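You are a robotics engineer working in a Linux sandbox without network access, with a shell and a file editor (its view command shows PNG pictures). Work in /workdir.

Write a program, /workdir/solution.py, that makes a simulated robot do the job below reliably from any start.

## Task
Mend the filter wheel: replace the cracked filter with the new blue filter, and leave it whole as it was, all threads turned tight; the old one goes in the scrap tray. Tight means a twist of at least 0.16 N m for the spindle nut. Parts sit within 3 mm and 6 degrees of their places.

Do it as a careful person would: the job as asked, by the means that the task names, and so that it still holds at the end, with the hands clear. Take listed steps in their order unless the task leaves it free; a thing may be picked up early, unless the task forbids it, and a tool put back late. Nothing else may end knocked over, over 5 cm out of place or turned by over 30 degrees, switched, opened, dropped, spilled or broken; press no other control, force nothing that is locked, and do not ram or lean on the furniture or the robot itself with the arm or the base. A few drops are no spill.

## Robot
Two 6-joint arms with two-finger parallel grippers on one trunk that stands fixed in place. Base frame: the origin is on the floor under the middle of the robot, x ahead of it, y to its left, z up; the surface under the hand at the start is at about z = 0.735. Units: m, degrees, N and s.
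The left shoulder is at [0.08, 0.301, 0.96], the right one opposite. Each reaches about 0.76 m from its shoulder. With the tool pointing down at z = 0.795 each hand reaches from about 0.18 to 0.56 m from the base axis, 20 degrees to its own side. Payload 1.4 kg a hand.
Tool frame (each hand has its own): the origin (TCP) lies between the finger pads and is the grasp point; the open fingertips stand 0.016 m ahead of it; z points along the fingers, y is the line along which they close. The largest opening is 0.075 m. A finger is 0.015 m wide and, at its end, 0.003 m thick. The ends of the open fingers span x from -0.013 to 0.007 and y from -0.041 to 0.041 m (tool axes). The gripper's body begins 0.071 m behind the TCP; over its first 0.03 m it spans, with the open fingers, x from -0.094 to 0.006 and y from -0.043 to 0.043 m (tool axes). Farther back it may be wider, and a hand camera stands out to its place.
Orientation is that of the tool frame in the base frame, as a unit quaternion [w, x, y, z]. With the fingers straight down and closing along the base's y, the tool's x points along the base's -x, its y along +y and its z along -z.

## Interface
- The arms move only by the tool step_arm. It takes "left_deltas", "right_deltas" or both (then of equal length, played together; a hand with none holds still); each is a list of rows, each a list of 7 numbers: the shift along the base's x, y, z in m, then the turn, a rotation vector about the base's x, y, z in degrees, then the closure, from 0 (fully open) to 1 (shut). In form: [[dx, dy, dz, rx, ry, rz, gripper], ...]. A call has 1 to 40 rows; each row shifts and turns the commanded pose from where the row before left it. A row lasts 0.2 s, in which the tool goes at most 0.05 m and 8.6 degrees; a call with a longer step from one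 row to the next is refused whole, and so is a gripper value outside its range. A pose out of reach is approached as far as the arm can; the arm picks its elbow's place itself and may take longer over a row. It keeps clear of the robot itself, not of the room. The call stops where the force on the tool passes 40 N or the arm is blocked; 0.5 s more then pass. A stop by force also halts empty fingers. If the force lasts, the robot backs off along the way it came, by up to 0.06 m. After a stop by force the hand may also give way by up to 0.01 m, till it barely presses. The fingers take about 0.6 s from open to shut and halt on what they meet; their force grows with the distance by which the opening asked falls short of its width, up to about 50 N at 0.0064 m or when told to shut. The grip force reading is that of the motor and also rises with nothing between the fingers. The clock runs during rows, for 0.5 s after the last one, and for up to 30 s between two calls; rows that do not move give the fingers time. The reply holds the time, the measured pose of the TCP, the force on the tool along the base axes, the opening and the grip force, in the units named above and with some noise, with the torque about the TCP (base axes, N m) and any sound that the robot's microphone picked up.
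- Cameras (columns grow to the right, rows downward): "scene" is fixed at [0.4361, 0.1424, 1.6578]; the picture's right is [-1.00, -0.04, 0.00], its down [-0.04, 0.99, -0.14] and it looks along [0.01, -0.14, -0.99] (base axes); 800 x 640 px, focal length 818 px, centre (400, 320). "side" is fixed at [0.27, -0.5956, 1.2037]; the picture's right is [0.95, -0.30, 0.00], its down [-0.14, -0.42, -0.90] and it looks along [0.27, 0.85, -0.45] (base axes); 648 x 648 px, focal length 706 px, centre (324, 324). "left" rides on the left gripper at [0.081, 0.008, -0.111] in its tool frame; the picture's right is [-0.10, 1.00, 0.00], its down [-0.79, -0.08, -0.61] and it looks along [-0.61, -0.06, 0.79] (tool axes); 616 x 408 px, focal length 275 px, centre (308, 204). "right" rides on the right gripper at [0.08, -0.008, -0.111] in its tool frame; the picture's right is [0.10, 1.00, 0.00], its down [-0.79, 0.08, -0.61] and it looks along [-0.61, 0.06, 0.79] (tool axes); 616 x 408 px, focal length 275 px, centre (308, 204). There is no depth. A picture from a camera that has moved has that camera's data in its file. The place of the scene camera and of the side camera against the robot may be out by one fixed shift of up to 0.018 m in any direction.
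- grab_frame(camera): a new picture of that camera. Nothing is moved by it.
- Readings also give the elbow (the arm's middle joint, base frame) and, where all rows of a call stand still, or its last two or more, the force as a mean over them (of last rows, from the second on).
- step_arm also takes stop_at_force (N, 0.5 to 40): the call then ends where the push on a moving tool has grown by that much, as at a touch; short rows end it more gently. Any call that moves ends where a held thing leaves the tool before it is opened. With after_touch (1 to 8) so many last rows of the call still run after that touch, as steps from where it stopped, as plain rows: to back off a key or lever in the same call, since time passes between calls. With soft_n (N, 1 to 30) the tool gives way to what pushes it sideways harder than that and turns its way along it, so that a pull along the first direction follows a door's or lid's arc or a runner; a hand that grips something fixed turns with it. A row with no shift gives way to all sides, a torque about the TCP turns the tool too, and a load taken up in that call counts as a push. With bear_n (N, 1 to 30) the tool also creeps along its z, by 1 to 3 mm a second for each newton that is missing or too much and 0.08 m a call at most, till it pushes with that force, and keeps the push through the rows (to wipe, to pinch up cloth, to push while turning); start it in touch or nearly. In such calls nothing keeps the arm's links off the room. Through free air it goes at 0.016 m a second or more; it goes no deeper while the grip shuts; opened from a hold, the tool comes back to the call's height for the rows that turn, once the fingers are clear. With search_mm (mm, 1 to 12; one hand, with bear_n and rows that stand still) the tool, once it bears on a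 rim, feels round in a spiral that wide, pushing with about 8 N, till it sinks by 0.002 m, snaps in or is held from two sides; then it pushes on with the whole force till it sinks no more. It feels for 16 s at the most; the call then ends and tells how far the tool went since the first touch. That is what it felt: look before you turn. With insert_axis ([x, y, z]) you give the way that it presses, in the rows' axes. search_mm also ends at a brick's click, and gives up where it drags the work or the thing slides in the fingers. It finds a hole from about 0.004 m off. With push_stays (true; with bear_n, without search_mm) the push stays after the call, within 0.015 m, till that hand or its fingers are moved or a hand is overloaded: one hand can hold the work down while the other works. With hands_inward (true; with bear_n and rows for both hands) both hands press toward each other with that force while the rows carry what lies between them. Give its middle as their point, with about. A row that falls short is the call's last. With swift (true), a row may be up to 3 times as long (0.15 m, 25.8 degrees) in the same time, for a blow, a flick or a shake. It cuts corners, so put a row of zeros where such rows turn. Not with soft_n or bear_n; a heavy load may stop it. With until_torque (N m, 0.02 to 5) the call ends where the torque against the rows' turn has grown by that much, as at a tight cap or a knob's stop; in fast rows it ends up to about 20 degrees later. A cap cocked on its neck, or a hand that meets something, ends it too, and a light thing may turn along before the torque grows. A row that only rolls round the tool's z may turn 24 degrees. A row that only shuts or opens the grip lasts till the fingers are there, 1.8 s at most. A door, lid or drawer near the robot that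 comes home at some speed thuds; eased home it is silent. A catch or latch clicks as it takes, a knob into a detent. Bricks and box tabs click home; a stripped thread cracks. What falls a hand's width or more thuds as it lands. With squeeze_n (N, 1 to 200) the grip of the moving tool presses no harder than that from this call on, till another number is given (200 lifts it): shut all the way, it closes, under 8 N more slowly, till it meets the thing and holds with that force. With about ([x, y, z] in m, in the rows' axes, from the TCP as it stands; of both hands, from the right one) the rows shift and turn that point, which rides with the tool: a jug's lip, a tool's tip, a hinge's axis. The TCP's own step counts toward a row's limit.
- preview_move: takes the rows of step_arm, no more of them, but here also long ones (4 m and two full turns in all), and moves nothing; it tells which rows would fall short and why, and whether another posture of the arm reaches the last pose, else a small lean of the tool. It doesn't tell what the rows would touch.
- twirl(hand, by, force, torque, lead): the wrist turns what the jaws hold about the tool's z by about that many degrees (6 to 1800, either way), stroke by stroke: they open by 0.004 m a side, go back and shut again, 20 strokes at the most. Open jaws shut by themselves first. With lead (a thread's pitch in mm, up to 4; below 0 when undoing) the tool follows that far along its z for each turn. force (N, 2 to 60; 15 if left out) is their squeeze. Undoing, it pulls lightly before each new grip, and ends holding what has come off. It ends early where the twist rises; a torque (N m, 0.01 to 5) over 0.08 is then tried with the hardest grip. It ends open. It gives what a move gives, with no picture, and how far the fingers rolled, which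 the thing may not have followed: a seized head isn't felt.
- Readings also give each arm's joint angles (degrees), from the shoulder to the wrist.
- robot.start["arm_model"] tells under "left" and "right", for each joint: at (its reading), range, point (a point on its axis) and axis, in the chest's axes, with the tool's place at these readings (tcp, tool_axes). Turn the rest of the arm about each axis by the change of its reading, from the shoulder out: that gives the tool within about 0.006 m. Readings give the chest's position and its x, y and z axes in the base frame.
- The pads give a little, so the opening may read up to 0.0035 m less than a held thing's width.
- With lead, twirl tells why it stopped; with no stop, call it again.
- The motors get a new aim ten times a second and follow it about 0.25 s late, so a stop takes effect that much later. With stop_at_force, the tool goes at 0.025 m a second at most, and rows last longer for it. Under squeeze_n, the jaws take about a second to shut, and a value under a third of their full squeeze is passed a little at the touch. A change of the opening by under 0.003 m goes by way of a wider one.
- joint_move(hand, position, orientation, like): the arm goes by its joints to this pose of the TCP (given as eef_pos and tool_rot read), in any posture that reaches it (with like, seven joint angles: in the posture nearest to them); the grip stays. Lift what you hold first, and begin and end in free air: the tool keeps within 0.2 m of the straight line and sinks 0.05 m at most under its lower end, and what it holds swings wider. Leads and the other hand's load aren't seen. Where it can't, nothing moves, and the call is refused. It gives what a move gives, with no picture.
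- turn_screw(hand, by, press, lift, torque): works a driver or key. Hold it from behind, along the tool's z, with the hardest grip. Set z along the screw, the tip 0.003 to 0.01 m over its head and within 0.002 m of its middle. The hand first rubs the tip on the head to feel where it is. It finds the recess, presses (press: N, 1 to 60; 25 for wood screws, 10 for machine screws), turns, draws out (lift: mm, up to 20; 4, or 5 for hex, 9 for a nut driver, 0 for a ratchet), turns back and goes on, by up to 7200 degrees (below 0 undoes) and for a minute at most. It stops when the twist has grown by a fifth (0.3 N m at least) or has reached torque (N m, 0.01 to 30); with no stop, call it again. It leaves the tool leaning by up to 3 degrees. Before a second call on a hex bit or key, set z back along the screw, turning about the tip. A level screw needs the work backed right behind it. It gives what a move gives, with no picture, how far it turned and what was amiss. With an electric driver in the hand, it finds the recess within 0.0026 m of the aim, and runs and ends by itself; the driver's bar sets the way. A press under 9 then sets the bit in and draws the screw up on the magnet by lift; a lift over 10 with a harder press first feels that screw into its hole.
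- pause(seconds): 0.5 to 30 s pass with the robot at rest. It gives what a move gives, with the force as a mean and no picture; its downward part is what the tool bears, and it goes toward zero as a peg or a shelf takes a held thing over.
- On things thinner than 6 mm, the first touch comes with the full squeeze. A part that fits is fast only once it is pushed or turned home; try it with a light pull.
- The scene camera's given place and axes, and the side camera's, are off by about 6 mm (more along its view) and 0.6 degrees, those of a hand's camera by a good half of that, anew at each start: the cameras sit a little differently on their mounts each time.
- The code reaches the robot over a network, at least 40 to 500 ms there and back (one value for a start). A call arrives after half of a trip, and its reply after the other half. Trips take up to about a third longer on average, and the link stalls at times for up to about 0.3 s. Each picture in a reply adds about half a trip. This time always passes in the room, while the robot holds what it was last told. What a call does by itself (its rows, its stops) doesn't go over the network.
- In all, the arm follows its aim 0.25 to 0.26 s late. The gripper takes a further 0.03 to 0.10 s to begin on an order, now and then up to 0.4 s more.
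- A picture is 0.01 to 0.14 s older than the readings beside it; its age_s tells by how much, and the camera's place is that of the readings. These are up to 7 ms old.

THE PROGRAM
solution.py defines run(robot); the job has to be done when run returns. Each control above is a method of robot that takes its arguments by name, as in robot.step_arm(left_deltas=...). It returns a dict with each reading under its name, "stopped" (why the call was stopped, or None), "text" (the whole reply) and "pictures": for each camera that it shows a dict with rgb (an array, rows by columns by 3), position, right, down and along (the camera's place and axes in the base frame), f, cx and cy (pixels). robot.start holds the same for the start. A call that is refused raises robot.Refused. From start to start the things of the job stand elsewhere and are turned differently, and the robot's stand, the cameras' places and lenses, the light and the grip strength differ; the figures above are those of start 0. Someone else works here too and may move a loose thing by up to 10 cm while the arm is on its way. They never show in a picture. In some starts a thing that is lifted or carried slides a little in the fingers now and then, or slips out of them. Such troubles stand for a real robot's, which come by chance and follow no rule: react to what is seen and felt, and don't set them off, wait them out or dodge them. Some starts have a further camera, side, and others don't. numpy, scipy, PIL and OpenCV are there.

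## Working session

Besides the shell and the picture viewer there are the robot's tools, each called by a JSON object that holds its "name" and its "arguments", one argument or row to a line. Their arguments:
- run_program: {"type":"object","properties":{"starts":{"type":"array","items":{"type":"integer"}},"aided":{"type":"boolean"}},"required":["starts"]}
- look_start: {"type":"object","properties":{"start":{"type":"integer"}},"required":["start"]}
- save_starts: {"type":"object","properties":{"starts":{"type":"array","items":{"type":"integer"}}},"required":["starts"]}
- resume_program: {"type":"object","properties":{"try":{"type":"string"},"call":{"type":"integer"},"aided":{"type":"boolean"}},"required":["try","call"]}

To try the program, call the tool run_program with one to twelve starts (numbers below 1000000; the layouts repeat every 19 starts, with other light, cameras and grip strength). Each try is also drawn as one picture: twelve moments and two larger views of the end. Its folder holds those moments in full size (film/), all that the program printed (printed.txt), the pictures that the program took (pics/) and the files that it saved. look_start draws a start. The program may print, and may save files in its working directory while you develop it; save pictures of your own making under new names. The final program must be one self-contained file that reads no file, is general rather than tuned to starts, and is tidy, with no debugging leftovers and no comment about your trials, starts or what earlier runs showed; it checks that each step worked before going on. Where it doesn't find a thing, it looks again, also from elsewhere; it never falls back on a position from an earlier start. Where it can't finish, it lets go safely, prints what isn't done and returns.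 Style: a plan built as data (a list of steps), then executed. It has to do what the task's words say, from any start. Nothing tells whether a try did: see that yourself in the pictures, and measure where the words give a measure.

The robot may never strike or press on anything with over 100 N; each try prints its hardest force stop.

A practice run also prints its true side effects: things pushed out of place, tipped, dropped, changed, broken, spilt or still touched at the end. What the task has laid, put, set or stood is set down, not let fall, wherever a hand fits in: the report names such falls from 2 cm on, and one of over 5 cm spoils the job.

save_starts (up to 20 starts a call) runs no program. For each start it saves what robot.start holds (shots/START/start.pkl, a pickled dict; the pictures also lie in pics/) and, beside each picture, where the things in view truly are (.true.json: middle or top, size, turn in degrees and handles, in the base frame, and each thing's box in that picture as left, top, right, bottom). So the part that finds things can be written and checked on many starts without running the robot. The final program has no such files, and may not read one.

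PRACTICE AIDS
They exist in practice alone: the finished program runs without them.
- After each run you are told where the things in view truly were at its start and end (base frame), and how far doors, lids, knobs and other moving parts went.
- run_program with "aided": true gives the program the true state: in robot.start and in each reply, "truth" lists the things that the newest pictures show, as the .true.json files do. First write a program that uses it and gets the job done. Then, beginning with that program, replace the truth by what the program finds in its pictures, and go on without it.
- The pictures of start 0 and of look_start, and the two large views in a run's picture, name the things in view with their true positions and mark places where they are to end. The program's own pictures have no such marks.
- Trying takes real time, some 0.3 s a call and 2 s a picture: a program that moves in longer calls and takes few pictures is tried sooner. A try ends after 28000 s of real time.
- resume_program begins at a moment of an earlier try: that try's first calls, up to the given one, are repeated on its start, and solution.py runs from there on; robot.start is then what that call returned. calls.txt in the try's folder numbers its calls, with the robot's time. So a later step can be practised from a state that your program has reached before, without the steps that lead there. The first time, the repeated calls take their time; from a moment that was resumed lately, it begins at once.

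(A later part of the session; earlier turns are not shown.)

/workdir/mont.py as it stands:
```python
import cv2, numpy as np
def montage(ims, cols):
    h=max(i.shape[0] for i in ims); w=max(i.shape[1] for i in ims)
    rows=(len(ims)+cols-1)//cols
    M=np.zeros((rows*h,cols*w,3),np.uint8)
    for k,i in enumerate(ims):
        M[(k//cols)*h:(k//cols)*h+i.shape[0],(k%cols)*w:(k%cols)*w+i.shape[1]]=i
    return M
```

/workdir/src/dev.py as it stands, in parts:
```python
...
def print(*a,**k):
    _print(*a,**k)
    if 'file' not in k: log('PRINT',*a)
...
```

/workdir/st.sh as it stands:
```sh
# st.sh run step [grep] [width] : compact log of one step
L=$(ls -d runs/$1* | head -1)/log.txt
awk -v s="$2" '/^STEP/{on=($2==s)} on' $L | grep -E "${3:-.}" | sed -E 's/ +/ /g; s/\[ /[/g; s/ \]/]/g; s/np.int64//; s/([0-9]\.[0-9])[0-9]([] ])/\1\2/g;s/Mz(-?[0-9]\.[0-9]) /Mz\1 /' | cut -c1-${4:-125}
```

{"name": "run_program", "arguments": {
  "starts": [300,301,302,303,304,305,306,307,308,309,258,277],
  "aided": true
}}

```text
start 300: the program ran to its end; ended at 958 s after 770 calls; force stops 0; side effects: none; picture: runs/047_start300/film.png
truly, at the start (base frame, m): filter module middle [0.435, 0.244, 0.786], turned -96.0 degrees; blue filter middle [0.543, -0.017, 0.744], turned -7.0 degrees; baffle ring middle [0.391, 0.249, 0.786], turned -96.0 degrees; teal filter middle [0.409, 0.208, 0.776], turned -96.0 degrees; baffle ring middle [0.409, 0.208, 0.786], turned -96.0 degrees; green filter middle [0.454, 0.203, 0.776], turned -96.0 degrees; baffle ring middle [0.454, 0.203, 0.786], turned -96.0 degrees; yellow filter middle [0.48, 0.24, 0.776], turned -96.0 degrees; baffle ring middle [0.48, 0.24, 0.786], turned -96.0 degrees; red filter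 middle [0.462, 0.281, 0.776], turned -96.0 degrees; baffle ring middle [0.462, 0.281, 0.786], turned -96.0 degrees; purple filter middle [0.417, 0.285, 0.776], turned -96.0 degrees; baffle ring middle [0.417, 0.285, 0.786], turned -96.0 degrees; wheel cover middle [0.435, 0.244, 0.801], turned -96.0 degrees; belt pulley middle [0.435, 0.244, 0.818], turned -96.0 degrees; spindle nut middle [0.435, 0.244, 0.834], turned -96.0 degrees
truly, at the end (base frame, m): filter module middle [0.435, 0.244, 0.786], turned -96.0 degrees; blue filter middle [0.391, 0.249, 0.776], turned -7.0 degrees; baffle ring middle [0.39, 0.249, 0.786], turned -85.0 degrees; teal filter middle [0.409, 0.208, 0.776], turned -96.0 degrees; baffle ring middle [0.409, 0.208, 0.786], turned -96.0 degrees; green filter middle [0.454, 0.203, 0.776], turned -96.0 degrees; baffle ring middle [0.454, 0.204, 0.786], turned -96.0 degrees; yellow filter middle [0.48, 0.24, 0.776], turned -96.0 degrees; baffle ring middle [0.48, 0.24, 0.786], turned -96.0 degrees; red filter middle [0.461, 0.281, 0.776], turned -96.0 degrees; baffle ring middle [0.461, 0.281, 0.786], turned -96.0 degrees; purple filter middle [0.417, 0.285, 0.776], turned -96.0 degrees; baffle ring middle [0.417, 0.285, 0.786], turned -96.0 degrees; wheel cover middle [0.436, 0.244, 0.801], turned -95.0 degrees; belt pulley middle [0.435, 0.244, 0.818], turned -95.0 degrees; spindle nut middle [0.435, 0.244, 0.834], turned 10.0 degrees
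tilted []
Done t=957 calls=770 pics=184

start 301: the program ran to its end; ended at 1164 s after 821 calls; force stops 0; side effects: none; picture: runs/047_start301/film.png
truly, at the start (base frame, m): filter module middle [0.481, 0.211, 0.786], turned -115.0 degrees; blue filter middle [0.666, 0.096, 0.744], turned -72.0 degrees; baffle ring middle [0.44, 0.229, 0.786], turned -115.0 degrees; teal filter middle [0.445, 0.185, 0.776], turned -115.0 degrees; baffle ring middle [0.445, 0.185, 0.786], turned -115.0 degrees; green filter middle [0.486, 0.166, 0.776], turned -115.0 degrees; baffle ring middle [0.486, 0.166, 0.786], turned -115.0 degrees; yellow filter middle [0.522, 0.192, 0.776], turned -115.0 degrees; baffle ring middle [0.522, 0.192, 0.786], turned -115.0 degrees; red filter middle [0.518, 0.237, 0.776], turned -115.0 degrees; baffle ring middle [0.518, 0.237, 0.786], turned -115.0 degrees; purple filter middle [0.477, 0.256, 0.776], turned -115.0 degrees; baffle ring middle [0.477, 0.255, 0.786], turned -115.0 degrees; wheel cover middle [0.481, 0.211, 0.801], turned -115.0 degrees; belt pulley middle [0.481, 0.211, 0.818], turned -115.0 degrees; spindle nut middle [0.481, 0.211, 0.834], turned -115.0 degrees
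truly, at the end (base frame, m): filter module middle [0.481, 0.211, 0.786], turned -115.0 degrees; blue filter middle [0.44, 0.23, 0.776], turned -122.0 degrees; baffle ring middle [0.44, 0.23, 0.786], turned -115.0 degrees; teal filter middle [0.445, 0.185, 0.776], turned -114.0 degrees; baffle ring middle [0.445, 0.185, 0.786], turned -114.0 degrees; green filter middle [0.486, 0.166, 0.776], turned -114.0 degrees; baffle ring middle [0.486, 0.166, 0.786], turned -115.0 degrees; yellow filter middle [0.522, 0.192, 0.776], turned -115.0 degrees; baffle ring middle [0.522, 0.192, 0.786], turned -114.0 degrees; red filter middle [0.518, 0.237, 0.776], turned -115.0 degrees; baffle ring middle [0.518, 0.237, 0.786], turned -114.0 degrees; purple filter middle [0.477, 0.255, 0.776], turned -114.0 degrees; baffle ring middle [0.477, 0.255, 0.786], turned -115.0 degrees; wheel cover middle [0.482, 0.21, 0.801], turned -114.0 degrees; belt pulley middle [0.481, 0.21, 0.818], turned -115.0 degrees; spindle nut middle [0.481, 0.211, 0.834], turned -3.0 degrees
tilted []
Done t=1164 calls=821 pics=194

start 302: the program ran to its end; ended at 968 s after 773 calls; force stops 0; side effects: none; picture: runs/047_start302/film.png
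truly, at the start (base frame, m): filter module middle [0.407, 0.19, 0.786], turned -89.0 degrees; blue filter middle [0.631, 0.137, 0.744], turned -133.0 degrees; baffle ring middle [0.362, 0.19, 0.786], turned -89.0 degrees; teal filter middle [0.385, 0.151, 0.776], turned -89.0 degrees; baffle ring middle [0.385, 0.151, 0.786], turned -89.0 degrees; green filter middle [0.43, 0.151, 0.776], turned -89.0 degrees; baffle ring middle [0.43, 0.151, 0.786], turned -90.0 degrees; yellow filter middle [0.452, 0.19, 0.776], turned -89.0 degrees; baffle ring middle [0.452, 0.19, 0.786], turned -89.0 degrees; red filter middle [0.43, 0.229, 0.776], turned -89.0 degrees; baffle ring middle [0.43, 0.229, 0.786], turned -89.0 degrees; purple filter middle [0.385, 0.229, 0.776], turned -89.0 degrees; baffle ring middle [0.385, 0.229, 0.786], turned -90.0 degrees; wheel cover middle [0.407, 0.19, 0.801], turned -89.0 degrees; belt pulley middle [0.407, 0.19, 0.818], turned -89.0 degrees; spindle nut middle [0.407, 0.19, 0.834], turned -89.0 degrees
truly, at the end (base frame, m): filter module middle [0.407, 0.19, 0.786], turned -89.0 degrees; blue filter middle [0.363, 0.19, 0.776], turned -133.0 degrees; baffle ring middle [0.363, 0.19, 0.786], turned 172.0 degrees; teal filter middle [0.385, 0.151, 0.776], turned -89.0 degrees; baffle ring middle [0.385, 0.151, 0.786], turned -90.0 degrees; green filter middle [0.43, 0.151, 0.776], turned -89.0 degrees; baffle ring middle [0.43, 0.151, 0.786], turned -90.0 degrees; yellow filter middle [0.452, 0.19, 0.776], turned -89.0 degrees; baffle ring middle [0.452, 0.19, 0.786], turned -89.0 degrees; red filter middle [0.429, 0.229, 0.776], turned -90.0 degrees; baffle ring middle [0.429, 0.229, 0.786], turned -89.0 degrees; purple filter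 middle [0.385, 0.228, 0.776], turned -89.0 degrees; baffle ring middle [0.385, 0.228, 0.786], turned -90.0 degrees; wheel cover middle [0.408, 0.19, 0.801], turned -89.0 degrees; belt pulley middle [0.407, 0.19, 0.818], turned -85.0 degrees; spindle nut middle [0.407, 0.19, 0.834], turned 27.0 degrees
tilted []
Done t=967 calls=773 pics=175

start 303: the program ran to its end; ended at 1102 s after 866 calls; force stops 0; side effects: none; picture: runs/047_start303/film.png
truly, at the start (base frame, m): filter module middle [0.457, 0.169, 0.786], turned -85.0 degrees; blue filter middle [0.535, -0.04, 0.744], turned 107.0 degrees; baffle ring middle [0.412, 0.165, 0.786], turned -85.0 degrees; teal filter middle [0.438, 0.128, 0.776], turned -85.0 degrees; baffle ring middle [0.438, 0.128, 0.786], turned -85.0 degrees; green filter middle [0.483, 0.132, 0.776], turned -85.0 degrees; baffle ring middle [0.483, 0.132, 0.786], turned -85.0 degrees; yellow filter middle [0.502, 0.173, 0.776], turned -85.0 degrees; baffle ring middle [0.502, 0.173, 0.786], turned -85.0 degrees; red filter middle [0.476, 0.21, 0.776], turned -85.0 degrees; baffle ring middle [0.476, 0.21, 0.786], turned -85.0 degrees; purple filter middle [0.431, 0.206, 0.776], turned -85.0 degrees; baffle ring middle [0.431, 0.206, 0.786], turned -85.0 degrees; wheel cover middle [0.457, 0.169, 0.801], turned -85.0 degrees; belt pulley middle [0.457, 0.169, 0.818], turned -85.0 degrees; spindle nut middle [0.457, 0.169, 0.834], turned -85.0 degrees
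truly, at the end (base frame, m): filter module middle [0.457, 0.169, 0.786], turned -85.0 degrees; blue filter middle [0.413, 0.165, 0.776], turned 107.0 degrees; baffle ring middle [0.413, 0.165, 0.786], turned -85.0 degrees; teal filter middle [0.438, 0.128, 0.776], turned -85.0 degrees; baffle ring middle [0.438, 0.128, 0.786], turned -85.0 degrees; green filter middle [0.482, 0.132, 0.776], turned -85.0 degrees; baffle ring middle [0.482, 0.133, 0.786], turned -85.0 degrees; yellow filter middle [0.502, 0.173, 0.776], turned -85.0 degrees; baffle ring middle [0.502, 0.173, 0.786], turned -85.0 degrees; red filter middle [0.476, 0.209, 0.776], turned -85.0 degrees; baffle ring middle [0.476, 0.209, 0.786], turned -85.0 degrees; purple filter middle [0.431, 0.206, 0.776], turned -85.0 degrees; baffle ring middle [0.432, 0.205, 0.786], turned -85.0 degrees; wheel cover middle [0.458, 0.169, 0.801], turned -86.0 degrees; belt pulley middle [0.457, 0.169, 0.818], turned -155.0 degrees; spindle nut middle [0.457, 0.169, 0.834], turned 31.0 degrees
set aside belt pulley: something is in the way under the belt pulley
tilted []
Done t=1102 calls=866 pics=197

start 304: the program ran to its end; ended at 1317 s after 904 calls; force stops 0; side effects: none; picture: runs/047_start304/film.png
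truly, at the start (base frame, m): filter module middle [0.49, 0.202, 0.786], turned -94.0 degrees; blue filter middle [0.583, 0.045, 0.744], turned -150.0 degrees; baffle ring middle [0.445, 0.205, 0.786], turned -94.0 degrees; teal filter middle [0.465, 0.165, 0.776], turned -94.0 degrees; baffle ring middle [0.465, 0.165, 0.786], turned -94.0 degrees; green filter middle [0.51, 0.162, 0.776], turned -94.0 degrees; baffle ring middle [0.51, 0.162, 0.786], turned -94.0 degrees; yellow filter middle [0.535, 0.199, 0.776], turned -94.0 degrees; baffle ring middle [0.535, 0.199, 0.786], turned -94.0 degrees; red filter middle [0.515, 0.239, 0.776], turned -94.0 degrees; baffle ring middle [0.515, 0.239, 0.786], turned -94.0 degrees; purple filter middle [0.47, 0.242, 0.776], turned -94.0 degrees; baffle ring middle [0.47, 0.242, 0.786], turned -94.0 degrees; wheel cover middle [0.49, 0.202, 0.801], turned -94.0 degrees; belt pulley middle [0.49, 0.202, 0.818], turned -94.0 degrees; spindle nut middle [0.49, 0.202, 0.834], turned -94.0 degrees
truly, at the end (base frame, m): filter module middle [0.49, 0.202, 0.786], turned -94.0 degrees; blue filter middle [0.445, 0.205, 0.776], turned -150.0 degrees; baffle ring middle [0.445, 0.205, 0.786], turned -93.0 degrees; teal filter middle [0.465, 0.165, 0.776], turned -94.0 degrees; baffle ring middle [0.465, 0.165, 0.786], turned -94.0 degrees; green filter middle [0.51, 0.162, 0.776], turned -94.0 degrees; baffle ring middle [0.509, 0.162, 0.786], turned -94.0 degrees; yellow filter middle [0.535, 0.199, 0.776], turned -94.0 degrees; baffle ring middle [0.535, 0.199, 0.786], turned -94.0 degrees; red filter middle [0.515, 0.239, 0.776], turned -94.0 degrees; baffle ring middle [0.514, 0.239, 0.786], turned -94.0 degrees;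 purple filter middle [0.47, 0.242, 0.776], turned -94.0 degrees; baffle ring middle [0.47, 0.242, 0.786], turned -94.0 degrees; wheel cover middle [0.49, 0.202, 0.801], turned -93.0 degrees; belt pulley middle [0.49, 0.201, 0.818], turned -94.0 degrees; spindle nut middle [0.49, 0.202, 0.834], turned -93.0 degrees
tilted []
Done t=1316 calls=904 pics=225

start 305: the program ran to its end; ended at 1504 s after 1043 calls; force stops 0; side effects: none; picture: runs/047_start305/film.png
truly, at the start (base frame, m): filter module middle [0.514, 0.092, 0.786], turned -55.0 degrees; blue filter middle [0.579, -0.062, 0.744], turned -6.0 degrees; baffle ring middle [0.477, 0.066, 0.786], turned -55.0 degrees; teal filter middle [0.518, 0.047, 0.776], turned -55.0 degrees; baffle ring middle [0.518, 0.047, 0.786], turned -55.0 degrees; green filter middle [0.555, 0.073, 0.776], turned -55.0 degrees; baffle ring middle [0.555, 0.073, 0.786], turned -55.0 degrees; yellow filter middle [0.551, 0.118, 0.776], turned -55.0 degrees; baffle ring middle [0.551, 0.118, 0.786], turned -55.0 degrees; red filter middle [0.51, 0.137, 0.776], turned -55.0 degrees; baffle ring middle [0.51, 0.137, 0.786], turned -55.0 degrees; purple filter middle [0.473, 0.111, 0.776], turned -55.0 degrees; baffle ring middle [0.473, 0.111, 0.786], turned -55.0 degrees; wheel cover middle [0.514, 0.092, 0.801], turned -55.0 degrees; belt pulley middle [0.514, 0.092, 0.818], turned -55.0 degrees; spindle nut middle [0.514, 0.092, 0.834], turned -55.0 degrees
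truly, at the end (base frame, m): filter module middle [0.514, 0.092, 0.786], turned -55.0 degrees; blue filter middle [0.477, 0.066, 0.776], turned -6.0 degrees; baffle ring middle [0.477, 0.066, 0.786], turned -55.0 degrees; teal filter middle [0.518, 0.047, 0.776], turned -55.0 degrees; baffle ring middle [0.518, 0.047, 0.786], turned -55.0 degrees; green filter middle [0.555, 0.073, 0.776], turned -55.0 degrees; baffle ring middle [0.555, 0.073, 0.786], turned -55.0 degrees; yellow filter middle [0.551, 0.117, 0.776], turned -55.0 degrees; baffle ring middle [0.551, 0.117, 0.786], turned -55.0 degrees; red filter middle [0.51, 0.137, 0.776], turned -55.0 degrees; baffle ring middle [0.51, 0.136, 0.786], turned -55.0 degrees; purple filter middle [0.473, 0.111, 0.776], turned -55.0 degrees; baffle ring middle [0.474, 0.111, 0.786], turned -55.0 degrees; wheel cover middle [0.514, 0.091, 0.801], turned -55.0 degrees; belt pulley middle [0.514, 0.091, 0.818], turned -56.0 degrees; spindle nut middle [0.514, 0.092, 0.834], turned 32.0 degrees
scrap cracked filter: the cracked filter has moved
tilted []
Done t=1503 calls=1043 pics=245

start 306: the program ran to its end; ended at 986 s after 803 calls; force stops 0; side effects: none; picture: runs/047_start306/film.png
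truly, at the start (base frame, m): filter module middle [0.512, 0.176, 0.786], turned -125.0 degrees; blue filter middle [0.564, -0.073, 0.744], turned 121.0 degrees; baffle ring middle [0.476, 0.202, 0.786], turned -125.0 degrees; teal filter middle [0.472, 0.157, 0.776], turned -125.0 degrees; baffle ring middle [0.472, 0.157, 0.786], turned -125.0 degrees; green filter middle [0.509, 0.132, 0.776], turned -125.0 degrees; baffle ring middle [0.509, 0.132, 0.786], turned -125.0 degrees; yellow filter middle [0.549, 0.151, 0.776], turned -125.0 degrees; baffle ring middle [0.549, 0.151, 0.786], turned -125.0 degrees; red filter middle [0.553, 0.195, 0.776], turned -125.0 degrees; baffle ring middle [0.553, 0.195, 0.786], turned -125.0 degrees; purple filter middle [0.516, 0.221, 0.776], turned -125.0 degrees; baffle ring middle [0.516, 0.221, 0.786], turned -125.0 degrees; wheel cover middle [0.512, 0.176, 0.801], turned -125.0 degrees; belt pulley middle [0.512, 0.176, 0.818], turned -125.0 degrees; spindle nut middle [0.512, 0.176, 0.834], turned -125.0 degrees
truly, at the end (base frame, m): filter module middle [0.512, 0.176, 0.786], turned -125.0 degrees; blue filter middle [0.475, 0.202, 0.776], turned 100.0 degrees; baffle ring middle [0.475, 0.203, 0.786], turned -127.0 degrees; teal filter middle [0.471, 0.157, 0.776], turned -124.0 degrees; baffle ring middle [0.471, 0.156, 0.786], turned -124.0 degrees; green filter middle [0.509, 0.132, 0.776], turned -125.0 degrees; baffle ring middle [0.508, 0.132, 0.786], turned -125.0 degrees; yellow filter middle [0.549, 0.151, 0.776], turned -125.0 degrees; baffle ring middle [0.549, 0.151, 0.786], turned -125.0 degrees; red filter middle [0.553, 0.195, 0.776], turned -125.0 degrees; baffle ring middle [0.553, 0.196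, 0.786], turned -125.0 degrees; purple filter middle [0.516, 0.221, 0.776], turned -125.0 degrees; baffle ring middle [0.516, 0.221, 0.786], turned -125.0 degrees; wheel cover middle [0.512, 0.176, 0.801], turned -124.0 degrees; belt pulley middle [0.513, 0.177, 0.818], turned -109.0 degrees; spindle nut middle [0.512, 0.176, 0.834], turned -121.0 degrees
fit new filter: the new filter has moved
tilted []
Done t=986 calls=803 pics=200

start 307: the program ran to its end; ended at 1072 s after 903 calls; force stops 0; side effects: none; picture: runs/047_start307/film.png
truly, at the start (base frame, m): filter module middle [0.531, 0.198, 0.786], turned -142.0 degrees; blue filter middle [0.496, -0.033, 0.744], turned -43.0 degrees; baffle ring middle [0.503, 0.233, 0.786], turned -142.0 degrees; teal filter middle [0.486, 0.191, 0.776], turned -142.0 degrees; baffle ring middle [0.486, 0.191, 0.786], turned -142.0 degrees; green filter middle [0.514, 0.156, 0.776], turned -142.0 degrees; baffle ring middle [0.514, 0.156, 0.786], turned -142.0 degrees; yellow filter middle [0.559, 0.162, 0.776], turned -142.0 degrees; baffle ring middle [0.559, 0.162, 0.786], turned -142.0 degrees; red filter middle [0.575, 0.204, 0.776], turned -142.0 degrees; baffle ring middle [0.575, 0.204, 0.786], turned -142.0 degrees; purple filter middle [0.548, 0.239, 0.776], turned -142.0 degrees; baffle ring middle [0.548, 0.239, 0.786], turned -142.0 degrees; wheel cover middle [0.531, 0.198, 0.801], turned -142.0 degrees; belt pulley middle [0.531, 0.198, 0.818], turned -142.0 degrees; spindle nut middle [0.531, 0.198, 0.834], turned -142.0 degrees
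truly, at the end (base frame, m): filter module middle [0.531, 0.197, 0.786], turned -142.0 degrees; blue filter middle [0.503, 0.232, 0.776], turned -42.0 degrees; baffle ring middle [0.503, 0.232, 0.786], turned -137.0 degrees; teal filter middle [0.486, 0.191, 0.776], turned -142.0 degrees; baffle ring middle [0.487, 0.191, 0.786], turned -142.0 degrees; green filter middle [0.514, 0.156, 0.776], turned -142.0 degrees; baffle ring middle [0.514, 0.156, 0.786], turned -142.0 degrees; yellow filter middle [0.559, 0.162, 0.776], turned -142.0 degrees; baffle ring middle [0.559, 0.162, 0.786], turned -142.0 degrees; red filter middle [0.575, 0.204, 0.776], turned -142.0 degrees; baffle ring middle [0.575, 0.204, 0.786], turned -142.0 degrees; purple filter middle [0.547, 0.239, 0.776], turned -142.0 degrees; baffle ring middle [0.547, 0.239, 0.786], turned -142.0 degrees; wheel cover middle [0.531, 0.198, 0.801], turned -142.0 degrees; belt pulley middle [0.531, 0.198, 0.818], turned -142.0 degrees; spindle nut middle [0.531, 0.197, 0.834], turned -27.0 degrees
tilted []
Done t=1072 calls=903 pics=227

start 308: the program ran to its end; ended at 1681 s after 973 calls; force stops 0; side effects: none; picture: runs/047_start308/film.png
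truly, at the start (base frame, m): filter module middle [0.539, 0.208, 0.786], turned -97.0 degrees; blue filter middle [0.534, 0.041, 0.744], turned 63.0 degrees; baffle ring middle [0.494, 0.214, 0.786], turned -97.0 degrees; teal filter middle [0.511, 0.172, 0.776], turned -97.0 degrees; baffle ring middle [0.511, 0.172, 0.786], turned -97.0 degrees; green filter middle [0.556, 0.166, 0.776], turned -97.0 degrees; baffle ring middle [0.556, 0.166, 0.786], turned -97.0 degrees; yellow filter middle [0.583, 0.202, 0.776], turned -97.0 degrees; baffle ring middle [0.583, 0.202, 0.786], turned -97.0 degrees; red filter middle [0.566, 0.244, 0.776], turned -97.0 degrees; baffle ring middle [0.566, 0.244, 0.786], turned -97.0 degrees; purple filter middle [0.521, 0.249, 0.776], turned -97.0 degrees; baffle ring middle [0.521, 0.249, 0.786], turned -97.0 degrees; wheel cover middle [0.539, 0.208, 0.801], turned -97.0 degrees; belt pulley middle [0.539, 0.208, 0.818], turned -97.0 degrees; spindle nut middle [0.539, 0.208, 0.834], turned -97.0 degrees
truly, at the end (base frame, m): filter module middle [0.539, 0.208, 0.786], turned -97.0 degrees; blue filter middle [0.494, 0.214, 0.776], turned 62.0 degrees; baffle ring middle [0.494, 0.213, 0.786], turned -98.0 degrees; teal filter middle [0.511, 0.172, 0.776], turned -97.0 degrees; baffle ring middle [0.512, 0.171, 0.786], turned -98.0 degrees; green filter middle [0.556, 0.166, 0.776], turned -97.0 degrees; baffle ring middle [0.556, 0.167, 0.786], turned -98.0 degrees; yellow filter middle [0.583, 0.202, 0.776], turned -97.0 degrees; baffle ring middle [0.583, 0.202, 0.786], turned -97.0 degrees; red filter middle [0.566, 0.244, 0.776], turned -97.0 degrees; baffle ring middle [0.566, 0.243, 0.786], turned -97.0 degrees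; purple filter middle [0.521, 0.249, 0.776], turned -97.0 degrees; baffle ring middle [0.521, 0.249, 0.786], turned -99.0 degrees; wheel cover middle [0.539, 0.207, 0.801], turned -37.0 degrees; belt pulley middle [0.538, 0.208, 0.818], turned -77.0 degrees; spindle nut middle [0.539, 0.208, 0.834], turned -93.0 degrees
fit wheel cover: the wheel cover slipped out of the fingers
tilted []
Done t=1680 calls=973 pics=249

start 309: the program ran to its end; ended at 1276 s after 1034 calls; force stops 0; side effects: none; picture: runs/047_start309/film.png
truly, at the start (base frame, m): filter module middle [0.541, 0.162, 0.786], turned -86.0 degrees; blue filter middle [0.76, 0.084, 0.744], turned 83.0 degrees; baffle ring middle [0.496, 0.159, 0.786], turned -86.0 degrees; teal filter middle [0.521, 0.121, 0.776], turned -86.0 degrees; baffle ring middle [0.521, 0.121, 0.786], turned -86.0 degrees; green filter middle [0.566, 0.124, 0.776], turned -86.0 degrees; baffle ring middle [0.566, 0.124, 0.786], turned -86.0 degrees; yellow filter middle [0.586, 0.165, 0.776], turned -86.0 degrees; baffle ring middle [0.586, 0.165, 0.786], turned -86.0 degrees; red filter middle [0.561, 0.202, 0.776], turned -86.0 degrees; baffle ring middle [0.561, 0.202, 0.786], turned -86.0 degrees; purple filter middle [0.516, 0.199, 0.776], turned -86.0 degrees; baffle ring middle [0.516, 0.199, 0.786], turned -86.0 degrees; wheel cover middle [0.541, 0.162, 0.801], turned -86.0 degrees; belt pulley middle [0.541, 0.162, 0.818], turned -86.0 degrees; spindle nut middle [0.541, 0.162, 0.834], turned -86.0 degrees
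truly, at the end (base frame, m): filter module middle [0.541, 0.162, 0.786], turned -86.0 degrees; blue filter middle [0.497, 0.159, 0.776], turned 71.0 degrees; baffle ring middle [0.497, 0.158, 0.786], turned -87.0 degrees; teal filter middle [0.521, 0.121, 0.776], turned -86.0 degrees; baffle ring middle [0.522, 0.12, 0.786], turned -86.0 degrees; green filter middle [0.566, 0.124, 0.776], turned -86.0 degrees; baffle ring middle [0.566, 0.125, 0.786], turned -86.0 degrees; yellow filter middle [0.586, 0.165, 0.776], turned -86.0 degrees; baffle ring middle [0.586, 0.165, 0.786], turned -86.0 degrees; red filter middle [0.561, 0.202, 0.776], turned -86.0 degrees; baffle ring middle [0.561, 0.202, 0.786], turned -86.0 degrees; purple filter middle [0.516, 0.199, 0.776], turned -86.0 degrees; baffle ring middle [0.516, 0.199, 0.786], turned -86.0 degrees; wheel cover middle [0.542, 0.162, 0.801], turned -85.0 degrees; belt pulley middle [0.542, 0.162, 0.818], turned -41.0 degrees; spindle nut middle [0.541, 0.162, 0.834], turned -12.0 degrees
tilted []
Done t=1276 calls=1034 pics=234

start 258: the program ran to its end; ended at 1217 s after 1019 calls; force stops 0; side effects: none; picture: runs/047_start258/film.png
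truly, at the start (base frame, m): filter module middle [0.511, 0.062, 0.786], turned -103.0 degrees; blue filter middle [0.552, -0.119, 0.744], turned -127.0 degrees; baffle ring middle [0.468, 0.072, 0.786], turned -103.0 degrees; teal filter middle [0.481, 0.029, 0.776], turned -103.0 degrees; baffle ring middle [0.481, 0.029, 0.786], turned -103.0 degrees; green filter middle [0.525, 0.019, 0.776], turned -103.0 degrees; baffle ring middle [0.525, 0.019, 0.786], turned -103.0 degrees; yellow filter middle [0.555, 0.052, 0.776], turned -103.0 degrees; baffle ring middle [0.555, 0.052, 0.786], turned -103.0 degrees; red filter middle [0.542, 0.095, 0.776], turned -103.0 degrees; baffle ring middle [0.542, 0.095, 0.786], turned -103.0 degrees; purple filter middle [0.498, 0.105, 0.776], turned -103.0 degrees; baffle ring middle [0.498, 0.105, 0.786], turned -103.0 degrees; wheel cover middle [0.511, 0.062, 0.801], turned -103.0 degrees; belt pulley middle [0.511, 0.062, 0.818], turned -103.0 degrees; spindle nut middle [0.511, 0.062, 0.834], turned -103.0 degrees
truly, at the end (base frame, m): filter module middle [0.511, 0.062, 0.786], turned -103.0 degrees; blue filter middle [0.467, 0.072, 0.776], turned -130.0 degrees; baffle ring middle [0.467, 0.072, 0.786], turned -103.0 degrees; teal filter middle [0.481, 0.029, 0.776], turned -103.0 degrees; baffle ring middle [0.481, 0.029, 0.786], turned -103.0 degrees; green filter middle [0.525, 0.019, 0.776], turned -103.0 degrees; baffle ring middle [0.525, 0.02, 0.786], turned -103.0 degrees; yellow filter middle [0.555, 0.052, 0.776], turned -103.0 degrees; baffle ring middle [0.555, 0.052, 0.786], turned -103.0 degrees; red filter middle [0.542, 0.095, 0.776], turned -103.0 degrees; baffle ring middle [0.542, 0.095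, 0.786], turned -103.0 degrees; purple filter middle [0.498, 0.105, 0.776], turned -103.0 degrees; baffle ring middle [0.498, 0.105, 0.786], turned -103.0 degrees; wheel cover middle [0.511, 0.062, 0.801], turned -102.0 degrees; belt pulley middle [0.512, 0.062, 0.818], turned -68.0 degrees; spindle nut middle [0.511, 0.062, 0.834], turned -28.0 degrees
scrap cracked filter: the scrap tray has moved
scrap cracked filter: the cracked filter is not where it was
tilted []
Done t=1217 calls=1019 pics=248

start 277: the program ran to its end; ended at 1263 s after 966 calls; force stops 0; side effects: none; picture: runs/047_start277/film.png
truly, at the start (base frame, m): filter module middle [0.511, 0.062, 0.786], turned -103.0 degrees; blue filter middle [0.552, -0.119, 0.744], turned -127.0 degrees; baffle ring middle [0.468, 0.072, 0.786], turned -103.0 degrees; teal filter middle [0.481, 0.029, 0.776], turned -103.0 degrees; baffle ring middle [0.481, 0.029, 0.786], turned -103.0 degrees; green filter middle [0.525, 0.02, 0.776], turned -103.0 degrees; baffle ring middle [0.525, 0.02, 0.786], turned -103.0 degrees; yellow filter middle [0.555, 0.053, 0.776], turned -103.0 degrees; baffle ring middle [0.555, 0.053, 0.786], turned -103.0 degrees; red filter middle [0.542, 0.096, 0.776], turned -103.0 degrees; baffle ring middle [0.542, 0.095, 0.786], turned -103.0 degrees; purple filter middle [0.498, 0.105, 0.776], turned -103.0 degrees; baffle ring middle [0.498, 0.105, 0.786], turned -103.0 degrees; wheel cover middle [0.511, 0.062, 0.801], turned -103.0 degrees; belt pulley middle [0.511, 0.062, 0.818], turned -103.0 degrees; spindle nut middle [0.511, 0.062, 0.834], turned -103.0 degrees
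truly, at the end (base frame, m): filter module middle [0.511, 0.062, 0.786], turned -103.0 degrees; blue filter middle [0.468, 0.072, 0.776], turned -128.0 degrees; baffle ring middle [0.467, 0.072, 0.786], turned -104.0 degrees; teal filter middle [0.481, 0.03, 0.776], turned -103.0 degrees; baffle ring middle [0.481, 0.03, 0.786], turned -103.0 degrees; green filter middle [0.525, 0.02, 0.776], turned -103.0 degrees; baffle ring middle [0.524, 0.02, 0.786], turned -103.0 degrees; yellow filter middle [0.555, 0.053, 0.776], turned -103.0 degrees; baffle ring middle [0.555, 0.053, 0.786], turned -103.0 degrees; red filter middle [0.542, 0.095, 0.776], turned -103.0 degrees; baffle ring middle [0.541, 0.095, 0.786], turned -102.0 degrees; purple filter middle [0.498, 0.105, 0.776], turned -103.0 degrees; baffle ring middle [0.498, 0.105, 0.786], turned -103.0 degrees; wheel cover middle [0.511, 0.063, 0.801], turned -102.0 degrees; belt pulley middle [0.512, 0.063, 0.818], turned -80.0 degrees; spindle nut middle [0.511, 0.062, 0.834], turned -23.0 degrees
scrap cracked filter: the cracked filter is not where it was
tilted []
Done t=1262 calls=966 pics=229
```

```bash
cd /workdir; cat > ends.py <<'E'
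import sys,glob,cv2,numpy as np
from mont import montage
ims=[]
for d in sorted(glob.glob(f'runs/{sys.argv[1]}_*')):
    f=sorted(glob.glob(d+'/film/*.png'))[-1];i=cv2.imread(f);i=cv2.resize(i,None,fx=400/i.shape[1],fy=400/i.shape[1],interpolation=cv2.INTER_AREA)
    c=np.zeros((330,400,3),np.uint8);h=min(330,i.shape[0]);o=(i.shape[0]-h)//2;c[:h]=i[o:o+h];cv2.putText(c,d.split('_')[-1],(4,18),0,.6,(0,255,255),2);ims.append(c)
cv2.imwrite('v/a.png',montage(ims,4))
E
python3 ends.py 047; for d in runs/047_*; do echo $d $(grep " wring " $d/log.txt | tail -4 | grep -o "Mz[-0-9.]*") $(grep -o " | .*" $d/log.txt | sed 's/[0-9.]\+/N/g' | cut -c1-60 | sort | uniq -c | tr '\n' ';'); done
```

```text
runs/047_start258 Mz0.21 Mz0.31 Mz0.33 Mz0.35 1 | stopped in row N (left hand): the torque grew by the amou;
runs/047_start277 Mz0.20 Mz0.31 Mz0.28 Mz0.37 1 | stopped in row N (left hand): the torque grew by the amou;
runs/047_start300 Mz0.23 Mz0.30 Mz0.33 Mz0.34 1 | stopped in row N (left hand): the torque grew by the amou;
runs/047_start301 Mz0.28 Mz0.26 Mz0.35 Mz0.38 1 | stopped in row N (left hand): the torque grew by the amou;
runs/047_start302 Mz0.22 Mz0.32 Mz0.31 Mz0.32 1 | stopped in row N (left hand): the torque grew by the amou;
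runs/047_start303 Mz0.24 Mz0.30 Mz0.31 Mz0.35 1 | stopped in row N (left hand): the torque grew by the amou;
runs/047_start304 Mz0.30 Mz0.27 Mz0.33 Mz0.58 1 | stopped in row N (left hand): the torque grew by the amou;
runs/047_start305 Mz0.29 Mz0.27 Mz0.36 Mz0.38 1 | stopped in row N (left hand): the torque grew by the amou;
runs/047_start306 Mz0.27 Mz0.26 Mz0.31 Mz0.37 1 | stopped in row N (left hand): the torque grew by the amou;
runs/047_start307 Mz0.20 Mz0.32 Mz0.26 Mz0.35 1 | stopped in row N (left hand): the torque grew by the amou;
runs/047_start308 Mz0.26 Mz0.29 Mz0.32 Mz0.35 1 | stopped in row N (left hand): the held thing left the too; 1 | stopped in row N (left hand): the torque grew by the amou;
runs/047_start309 Mz0.35 Mz0.28 Mz0.25 Mz0.46 1 | stopped in row N (left hand): the torque grew by the amou;
```

View /workdir/v/a.png

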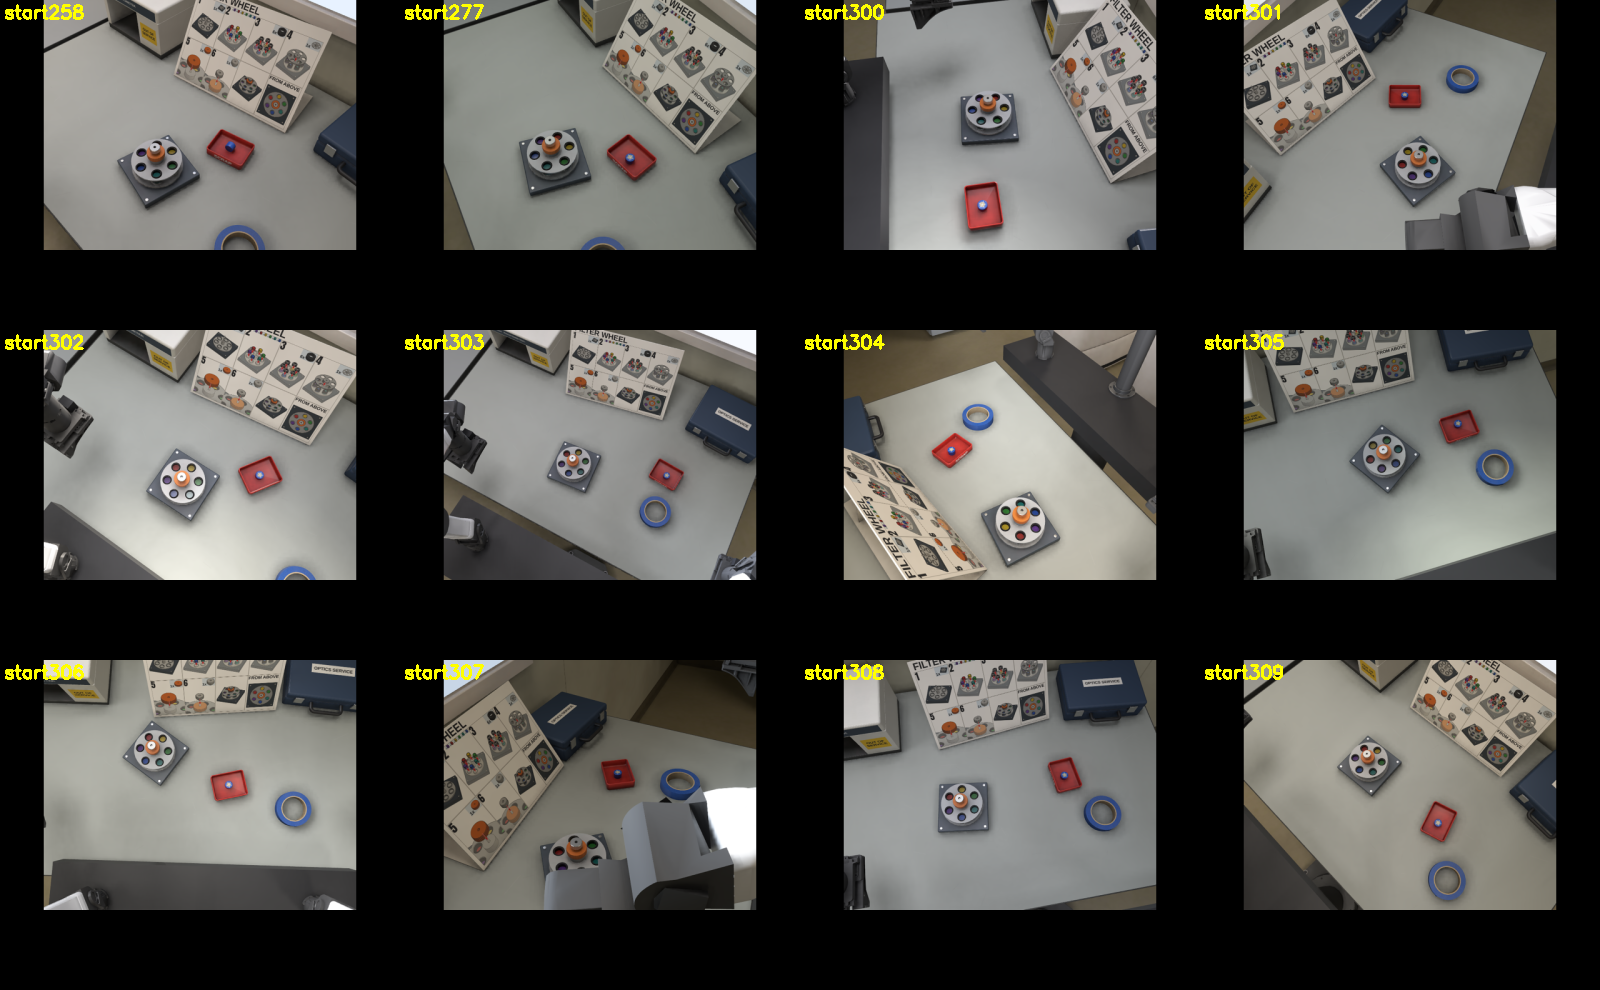

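```bash
cd /workdir; sh st.sh 047_start258 6 "choose\|scrap tray\|cracked filter \|PRINT\| set_down \| jaws " 170 | tail -42; echo; sh st.sh 047_start308 9 "identify\|PRINT\|choose\|stopped\|wheel cover" 150 | head -50
```

```text
(no output)
```

```bash
cd /workdir; cat st.sh; sh st.sh 047_start258 6 "scrap tray|cracked filter (s|N)|PRINT| set_down | jaws " 170 | tail -32; echo; sh st.sh 047_start308 9 "identify|PRINT|choose|stopped" 150 | head -40
```

```text
# st.sh run step [grep] [width] : compact log of one step
L=$(ls -d runs/$1* | head -1)/log.txt
awk -v s="$2" '/^STEP/{on=($2==s)} on' $L | grep -E "${3:-.}" | sed -E 's/ +/ /g; s/\[ /[/g; s/ \]/]/g; s/np.int64//; s/([0-9]\.[0-9])[0-9]([] ])/\1\2/g;s/Mz(-?[0-9]\.[0-9]) /Mz\1 /' | cut -c1-${4:-125}
 cracked filter share0.8 n69 tries1 d[0.9 1.4 -0.4] turn[-0.2 0.0 0.0]
 cracked filter share0.8 n64 tries2 d[-1.2 -0.4 -0.6] turn[0.1 0.0 -0.0]
 446 t550 r jaws n1 cmd[0. 0. 0.] got[1. 0.2 0.6] at[-151.4 -99.7 22.7] y70 l51 F[-0.2 0.8 2.5] Mz-0.0 w23.9
 scrap tray share0.6 n77 tries23 d[10.7 8.8 10.5] turn[1.6 2.3 2.4]
PRINT scrap cracked filter: the scrap tray has moved
 456 t567 r set_down n3 cmd[1.1 2.0 -16.1] got[0.3 2.9 -15.8] at[-153.3 -99.7 52.4] y60 l49 F[-2. -1.5 2.6] Mz0.0 w23.9
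 472 t579 r jaws n1 cmd[0. 0. 0.] got[-0.5 -0.3 -0.1] at[-152.0 -99.7 23.7] y61 l49 F[0.2 -0.8 -2.2] Mz0.0 w33.7
 cracked filter share0.8 n66 tries1 d[1.4 1.0 1.0] turn[-0.0 0.3 0.0]
 475 t591 r jaws n1 cmd[0. 0. 0.] got[0.3 0.2 0.3] at[-151.3 -99.6 58.0] y61 l49 F[-0.3 0. -0.9] Mz-0.0 w33.7
 cracked filter share0.8 n67 tries1 d[1.1 -0.3 0.5] turn[-0.3 0.3 -0.0]
 cracked filter share0.8 n66 tries1 d[-0.7 -1. -0.8] turn[-0.0 -0.3 -0.0]
 488 t599 r jaws n1 cmd[0. 0. 0.] got[-0.4 -1.1 -1.1] at[-153.6 -103.8 21.6] y60 l51 F[-1.3 0.2 -0.9] Mz-0.0 w23.8
 scrap tray share0.7 n64 tries14 d[8.0 -11.8 -4.5] turn[0.4 2.4 -4.7]
 495 t607 r set_down n3 cmd[-1.9 -15.4 -18.1] got[-1.5 -16.6 -18.2] at[181.3 -103.1 71.1] y19 l64 F[2.1 2.2 -0.4] Mz-0.0 w23.8
 496 t609 r set_down n7 cmd[-0.0 1.3 -27.6] got[4.5 5.3 -15.7] at[185.9 -97.8 55.4] y19 l67 F[-0.8 2. 6.6] Mz-0.2 w23.8
 497 t610 r jaws n1 cmd[0. 0. 0.] got[0.2 1.0 0.2] at[186.1 -96.7 55.6] y20 l67 F[-1. 2.2 5.5] Mz-0.2 w33.8
 cracked filter NOT FOUND [0.27, 0.3]
 cracked filter NOT FOUND [0.28, 0.3]
PRINT scrap cracked filter: the cracked filter is not where it was
 501 t613 r jaws n1 cmd[0. 0. 0.] got[-0. 0.1 -0.] at[181. -101.1 75.5] y20 l65 F[4.3 2. -2.] Mz0.0 w41.8
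 cracked filter NOT FOUND [0.4, 0.4, 0.42, 0.41, 0.41, 0.46, 0.3, 0.2]
 cracked filter NOT FOUND [0.39, 0.38, 0.37, 0.38, 0.41, 0.4, 0.23, 0.3]
 506 t624 l jaws n1 cmd[0. 0. 0.] got[-0.1 -0.3 -0.1] at[-259.6 342.4 247.7] y0 l0 F[0.4 0.4 -0.2] Mz-0.0 w74.8
 cracked filter NOT FOUND [0.57, 0.59, 0.6, 0.6, 0.57, 0.59, 0.28, 0.3]
 509 t629 l jaws n1 cmd[0. 0. 0.] got[-0. -0.1 -0.] at[-154.5 0.5 264.9] y-35 l27 F[-1.4 1.8 -1.2] Mz-0.0 w74.8
 cracked filter NOT FOUND [0.0, 0.24, 0.35, 0.2]
 512 t633 l jaws n1 cmd[0. 0. 0.] got[-0.2 0.5 0.2] at[-198.8 180.9 265.4] y-10 l25 F[0.1 -0.3 0.2] Mz0.0 w74.8
 cracked filter NOT FOUND [0.0, 0.75, 0.7]
 515 t635 l jaws n1 cmd[0. 0. 0.] got[0.1 0.1 0.] at[-261.7 243.3 247.7] y10 l0 F[-1.3 -1.2 0.9] Mz-0.0 w74.8
 cracked filter NOT FOUND [0.0, 1.0, 0.28, 0.35, 0.28, 0.2]
 518 t639 l jaws n1 cmd[0. 0. 0.] got[0.2 -0.6 -0.2] at[-240.3 1.6 242.3] y-45 l0 F[-1.9 2.3 -1.8] Mz-0.0 w74.8
 cracked filter share0.7 n60 tries5 d[1.7 -1.3 -3.7] turn[-0.1 0.1 0.]

 choose wheel cover [0.4 0.4]->[0.5 0.1]: (np.float64(3.998604080360167), ('left', (-10), 16)) 1.1s
 511 t822 l travel n11 cmd[60.0 -254.5 43.2] got[56.9 -222.3 39.1] at[-5.9 28.0 151.9] y-10 l16 F[-7.2 1.8 -0.3] Mz0.0 w13.6 STOP stopped in row 11 (l
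PRINT fit wheel cover: the wheel cover slipped out of the fingers
 identify wheel cover at[512.8 292. 735.] span0.02: False False heading0 merit0.0 5.0s
 identify wheel cover at[457.0 -339.9 735.] span0.02: False False heading0 merit0.1 2.6s
 identify wheel cover at[554.8 139.8 775.] span0.05: False False heading0 merit0.2 20.6s
 identify wheel cover at[565.6 225.1 775.] span0.05: False False heading0 merit0.2 17.2s
 identify wheel cover at[480.2 235.9 775.] span0.05: False False heading0 merit0.3 17.7s
 identify wheel cover at[469.5 150.6 775.] span0.05: False False heading0 merit0.2 15.7s
 identify wheel cover at[563.2 -164.1 735.] span0.05: False False heading0 merit0.0 6.3s
 identify wheel cover at[404.5 -548.6 735.] span0.02: False False heading0 merit0.0 3.8s
 identify wheel cover at[503.9 -547.1 735.] span0.02: False False heading0 merit0.0 4.2s
 identify wheel cover at[490.9 295.4 735.] span0.02: 0 [-0.6 11.1 17.9] heading26 merit0.8 5.5s
 choose wheel cover [0.4 0.3]->[0.4 0.4]: (np.float64(1.5238178966730151), ('left', (30), 10)) 0.1s
 identify wheel cover at[459.9 440.2 736.3] span0.01: 0 [0.6 -0.6 0.0] heading26 merit0.9 2.5s
 choose wheel cover [0.4 0.4]->[0.5 0.1]: (np.float64(5.33350876222161), ('left', (-10), 19)) 1.2s
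```

```bash
cd /workdir; sh st.sh 047_start258 6 "look#|scrap tray|choose" 150 | sed -n '1,200p' | grep -A1 -E "set_down|choose" | grep -v "^--" | tail -32; sh st.sh 047_start258 0 "scrap tray" 150; python3 - <<'E'
import cv2,glob,numpy as np
F=sorted(glob.glob('runs/047_start258/film/*.png'));print([f.split('/')[-1] for f in F])
a=[cv2.imread(F[i]) for i in (1,-1)];cv2.imwrite('v/a.png',np.hstack(a))
E
```

```text
 choose cracked filter [0.4 0.0]->[0.7 -0.0]: (inf, None) 6.5s
 choose cracked filter [0.4 0.0]->[0.7 -0.0]: (inf, None) 4.4s
 choose cracked filter [0.4 0.0]->[0.7 -0.0]: (inf, None) 6.3s
 choose cracked filter [0.4 0.0]->[0.7 0.0]: (inf, None) 6.0s
 choose cracked filter [0.4 0.0]->[0.7 -0.0]: (inf, None) 7.2s
 choose cracked filter [0.4 0.0]->[0.3 -0.0]: (np.float64(4.5114456639961436), ('left', (-10), 10)) 5.3s
 choose cracked filter [0.3 -0.0]->[0.7 -0.0]: (np.float64(11.793301812980355), ('right', (70), 51)) 14.2s
 choose cracked filter [0.3 -0.0]->[0.7 -0.0]: (np.float64(15.178839383191617), ('right', (70), 48)) 12.7s
 choose cracked filter [0.3 -0.0]->[0.7 -0.0]: (inf, None) 18.2s
 choose cracked filter [0.3 -0.0]->[0.7 0.0]: (np.float64(189.80342296111536), ('right', (70), 51)) 10.8s
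 choose cracked filter [0.3 -0.0]->[0.7 -0.0]: (np.float64(20.81233135930275), ('right', (70), 51)) 10.3s
 388 look#81 left aim
 401 look#87 left set_down
 420 look#88 left transfer
 choose cracked filter [0.3 -0.0]->[0.7 -0.0]: (np.float64(11.792199291817504), ('right', (70), 51)) 7.9s
 428 look#89 right study_module
 451 look#99 right set_down
 452 look#100 right set_down
 scrap tray share0.6 n77 tries23 d[10.7 8.8 10.5] turn[1.6 2.3 2.4]
 455 look#101 right set_down
 474 look#102 right transfer
 choose cracked filter [0.7 -0.]->[0.7 -0.]: (inf, None) 0.8s
 choose cracked filter [0.7 -0.0]->[0.7 -0.0]: (inf, None) 0.8s
 choose cracked filter [0.7 0.]->[0.7 0.]: (inf, None) 0.8s
 choose cracked filter [0.7 0.0]->[0.7 0.0]: (inf, None) 0.9s
 choose cracked filter [0.7 -0.0]->[0.7 -0.0]: (inf, None) 0.7s
 choose cracked filter [0.3 -0.0]->[0.7 -0.]: (np.float64(211.78668812252565), ('right', (60), 51)) 4.6s
 choose cracked filter [0.3 -0.0]->[0.7 -0.0]: (np.float64(9.927776206470362), ('right', (60), 51)) 3.9s
 477 look#103 right aim
 493 look#110 right set_down
 494 look#111 right set_down
 scrap tray share0.7 n64 tries14 d[8.0 -11.8 -4.5] turn[0.4 2.4 -4.7]
STEP 0 survey scrap tray, new filter call 0 real 0s
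 scrap tray share0.7 n87 tries2 at[0.7 -0.0 0.7]
['00_0s.png', '01_40s.png', '02_74s.png', '03_122s.png', '04_199s.png', '05_309s.png', '06_424s.png', '07_602s.png', '08_730s.png', '09_899s.png', '10_1052s.png', '11_1217s.png']
```

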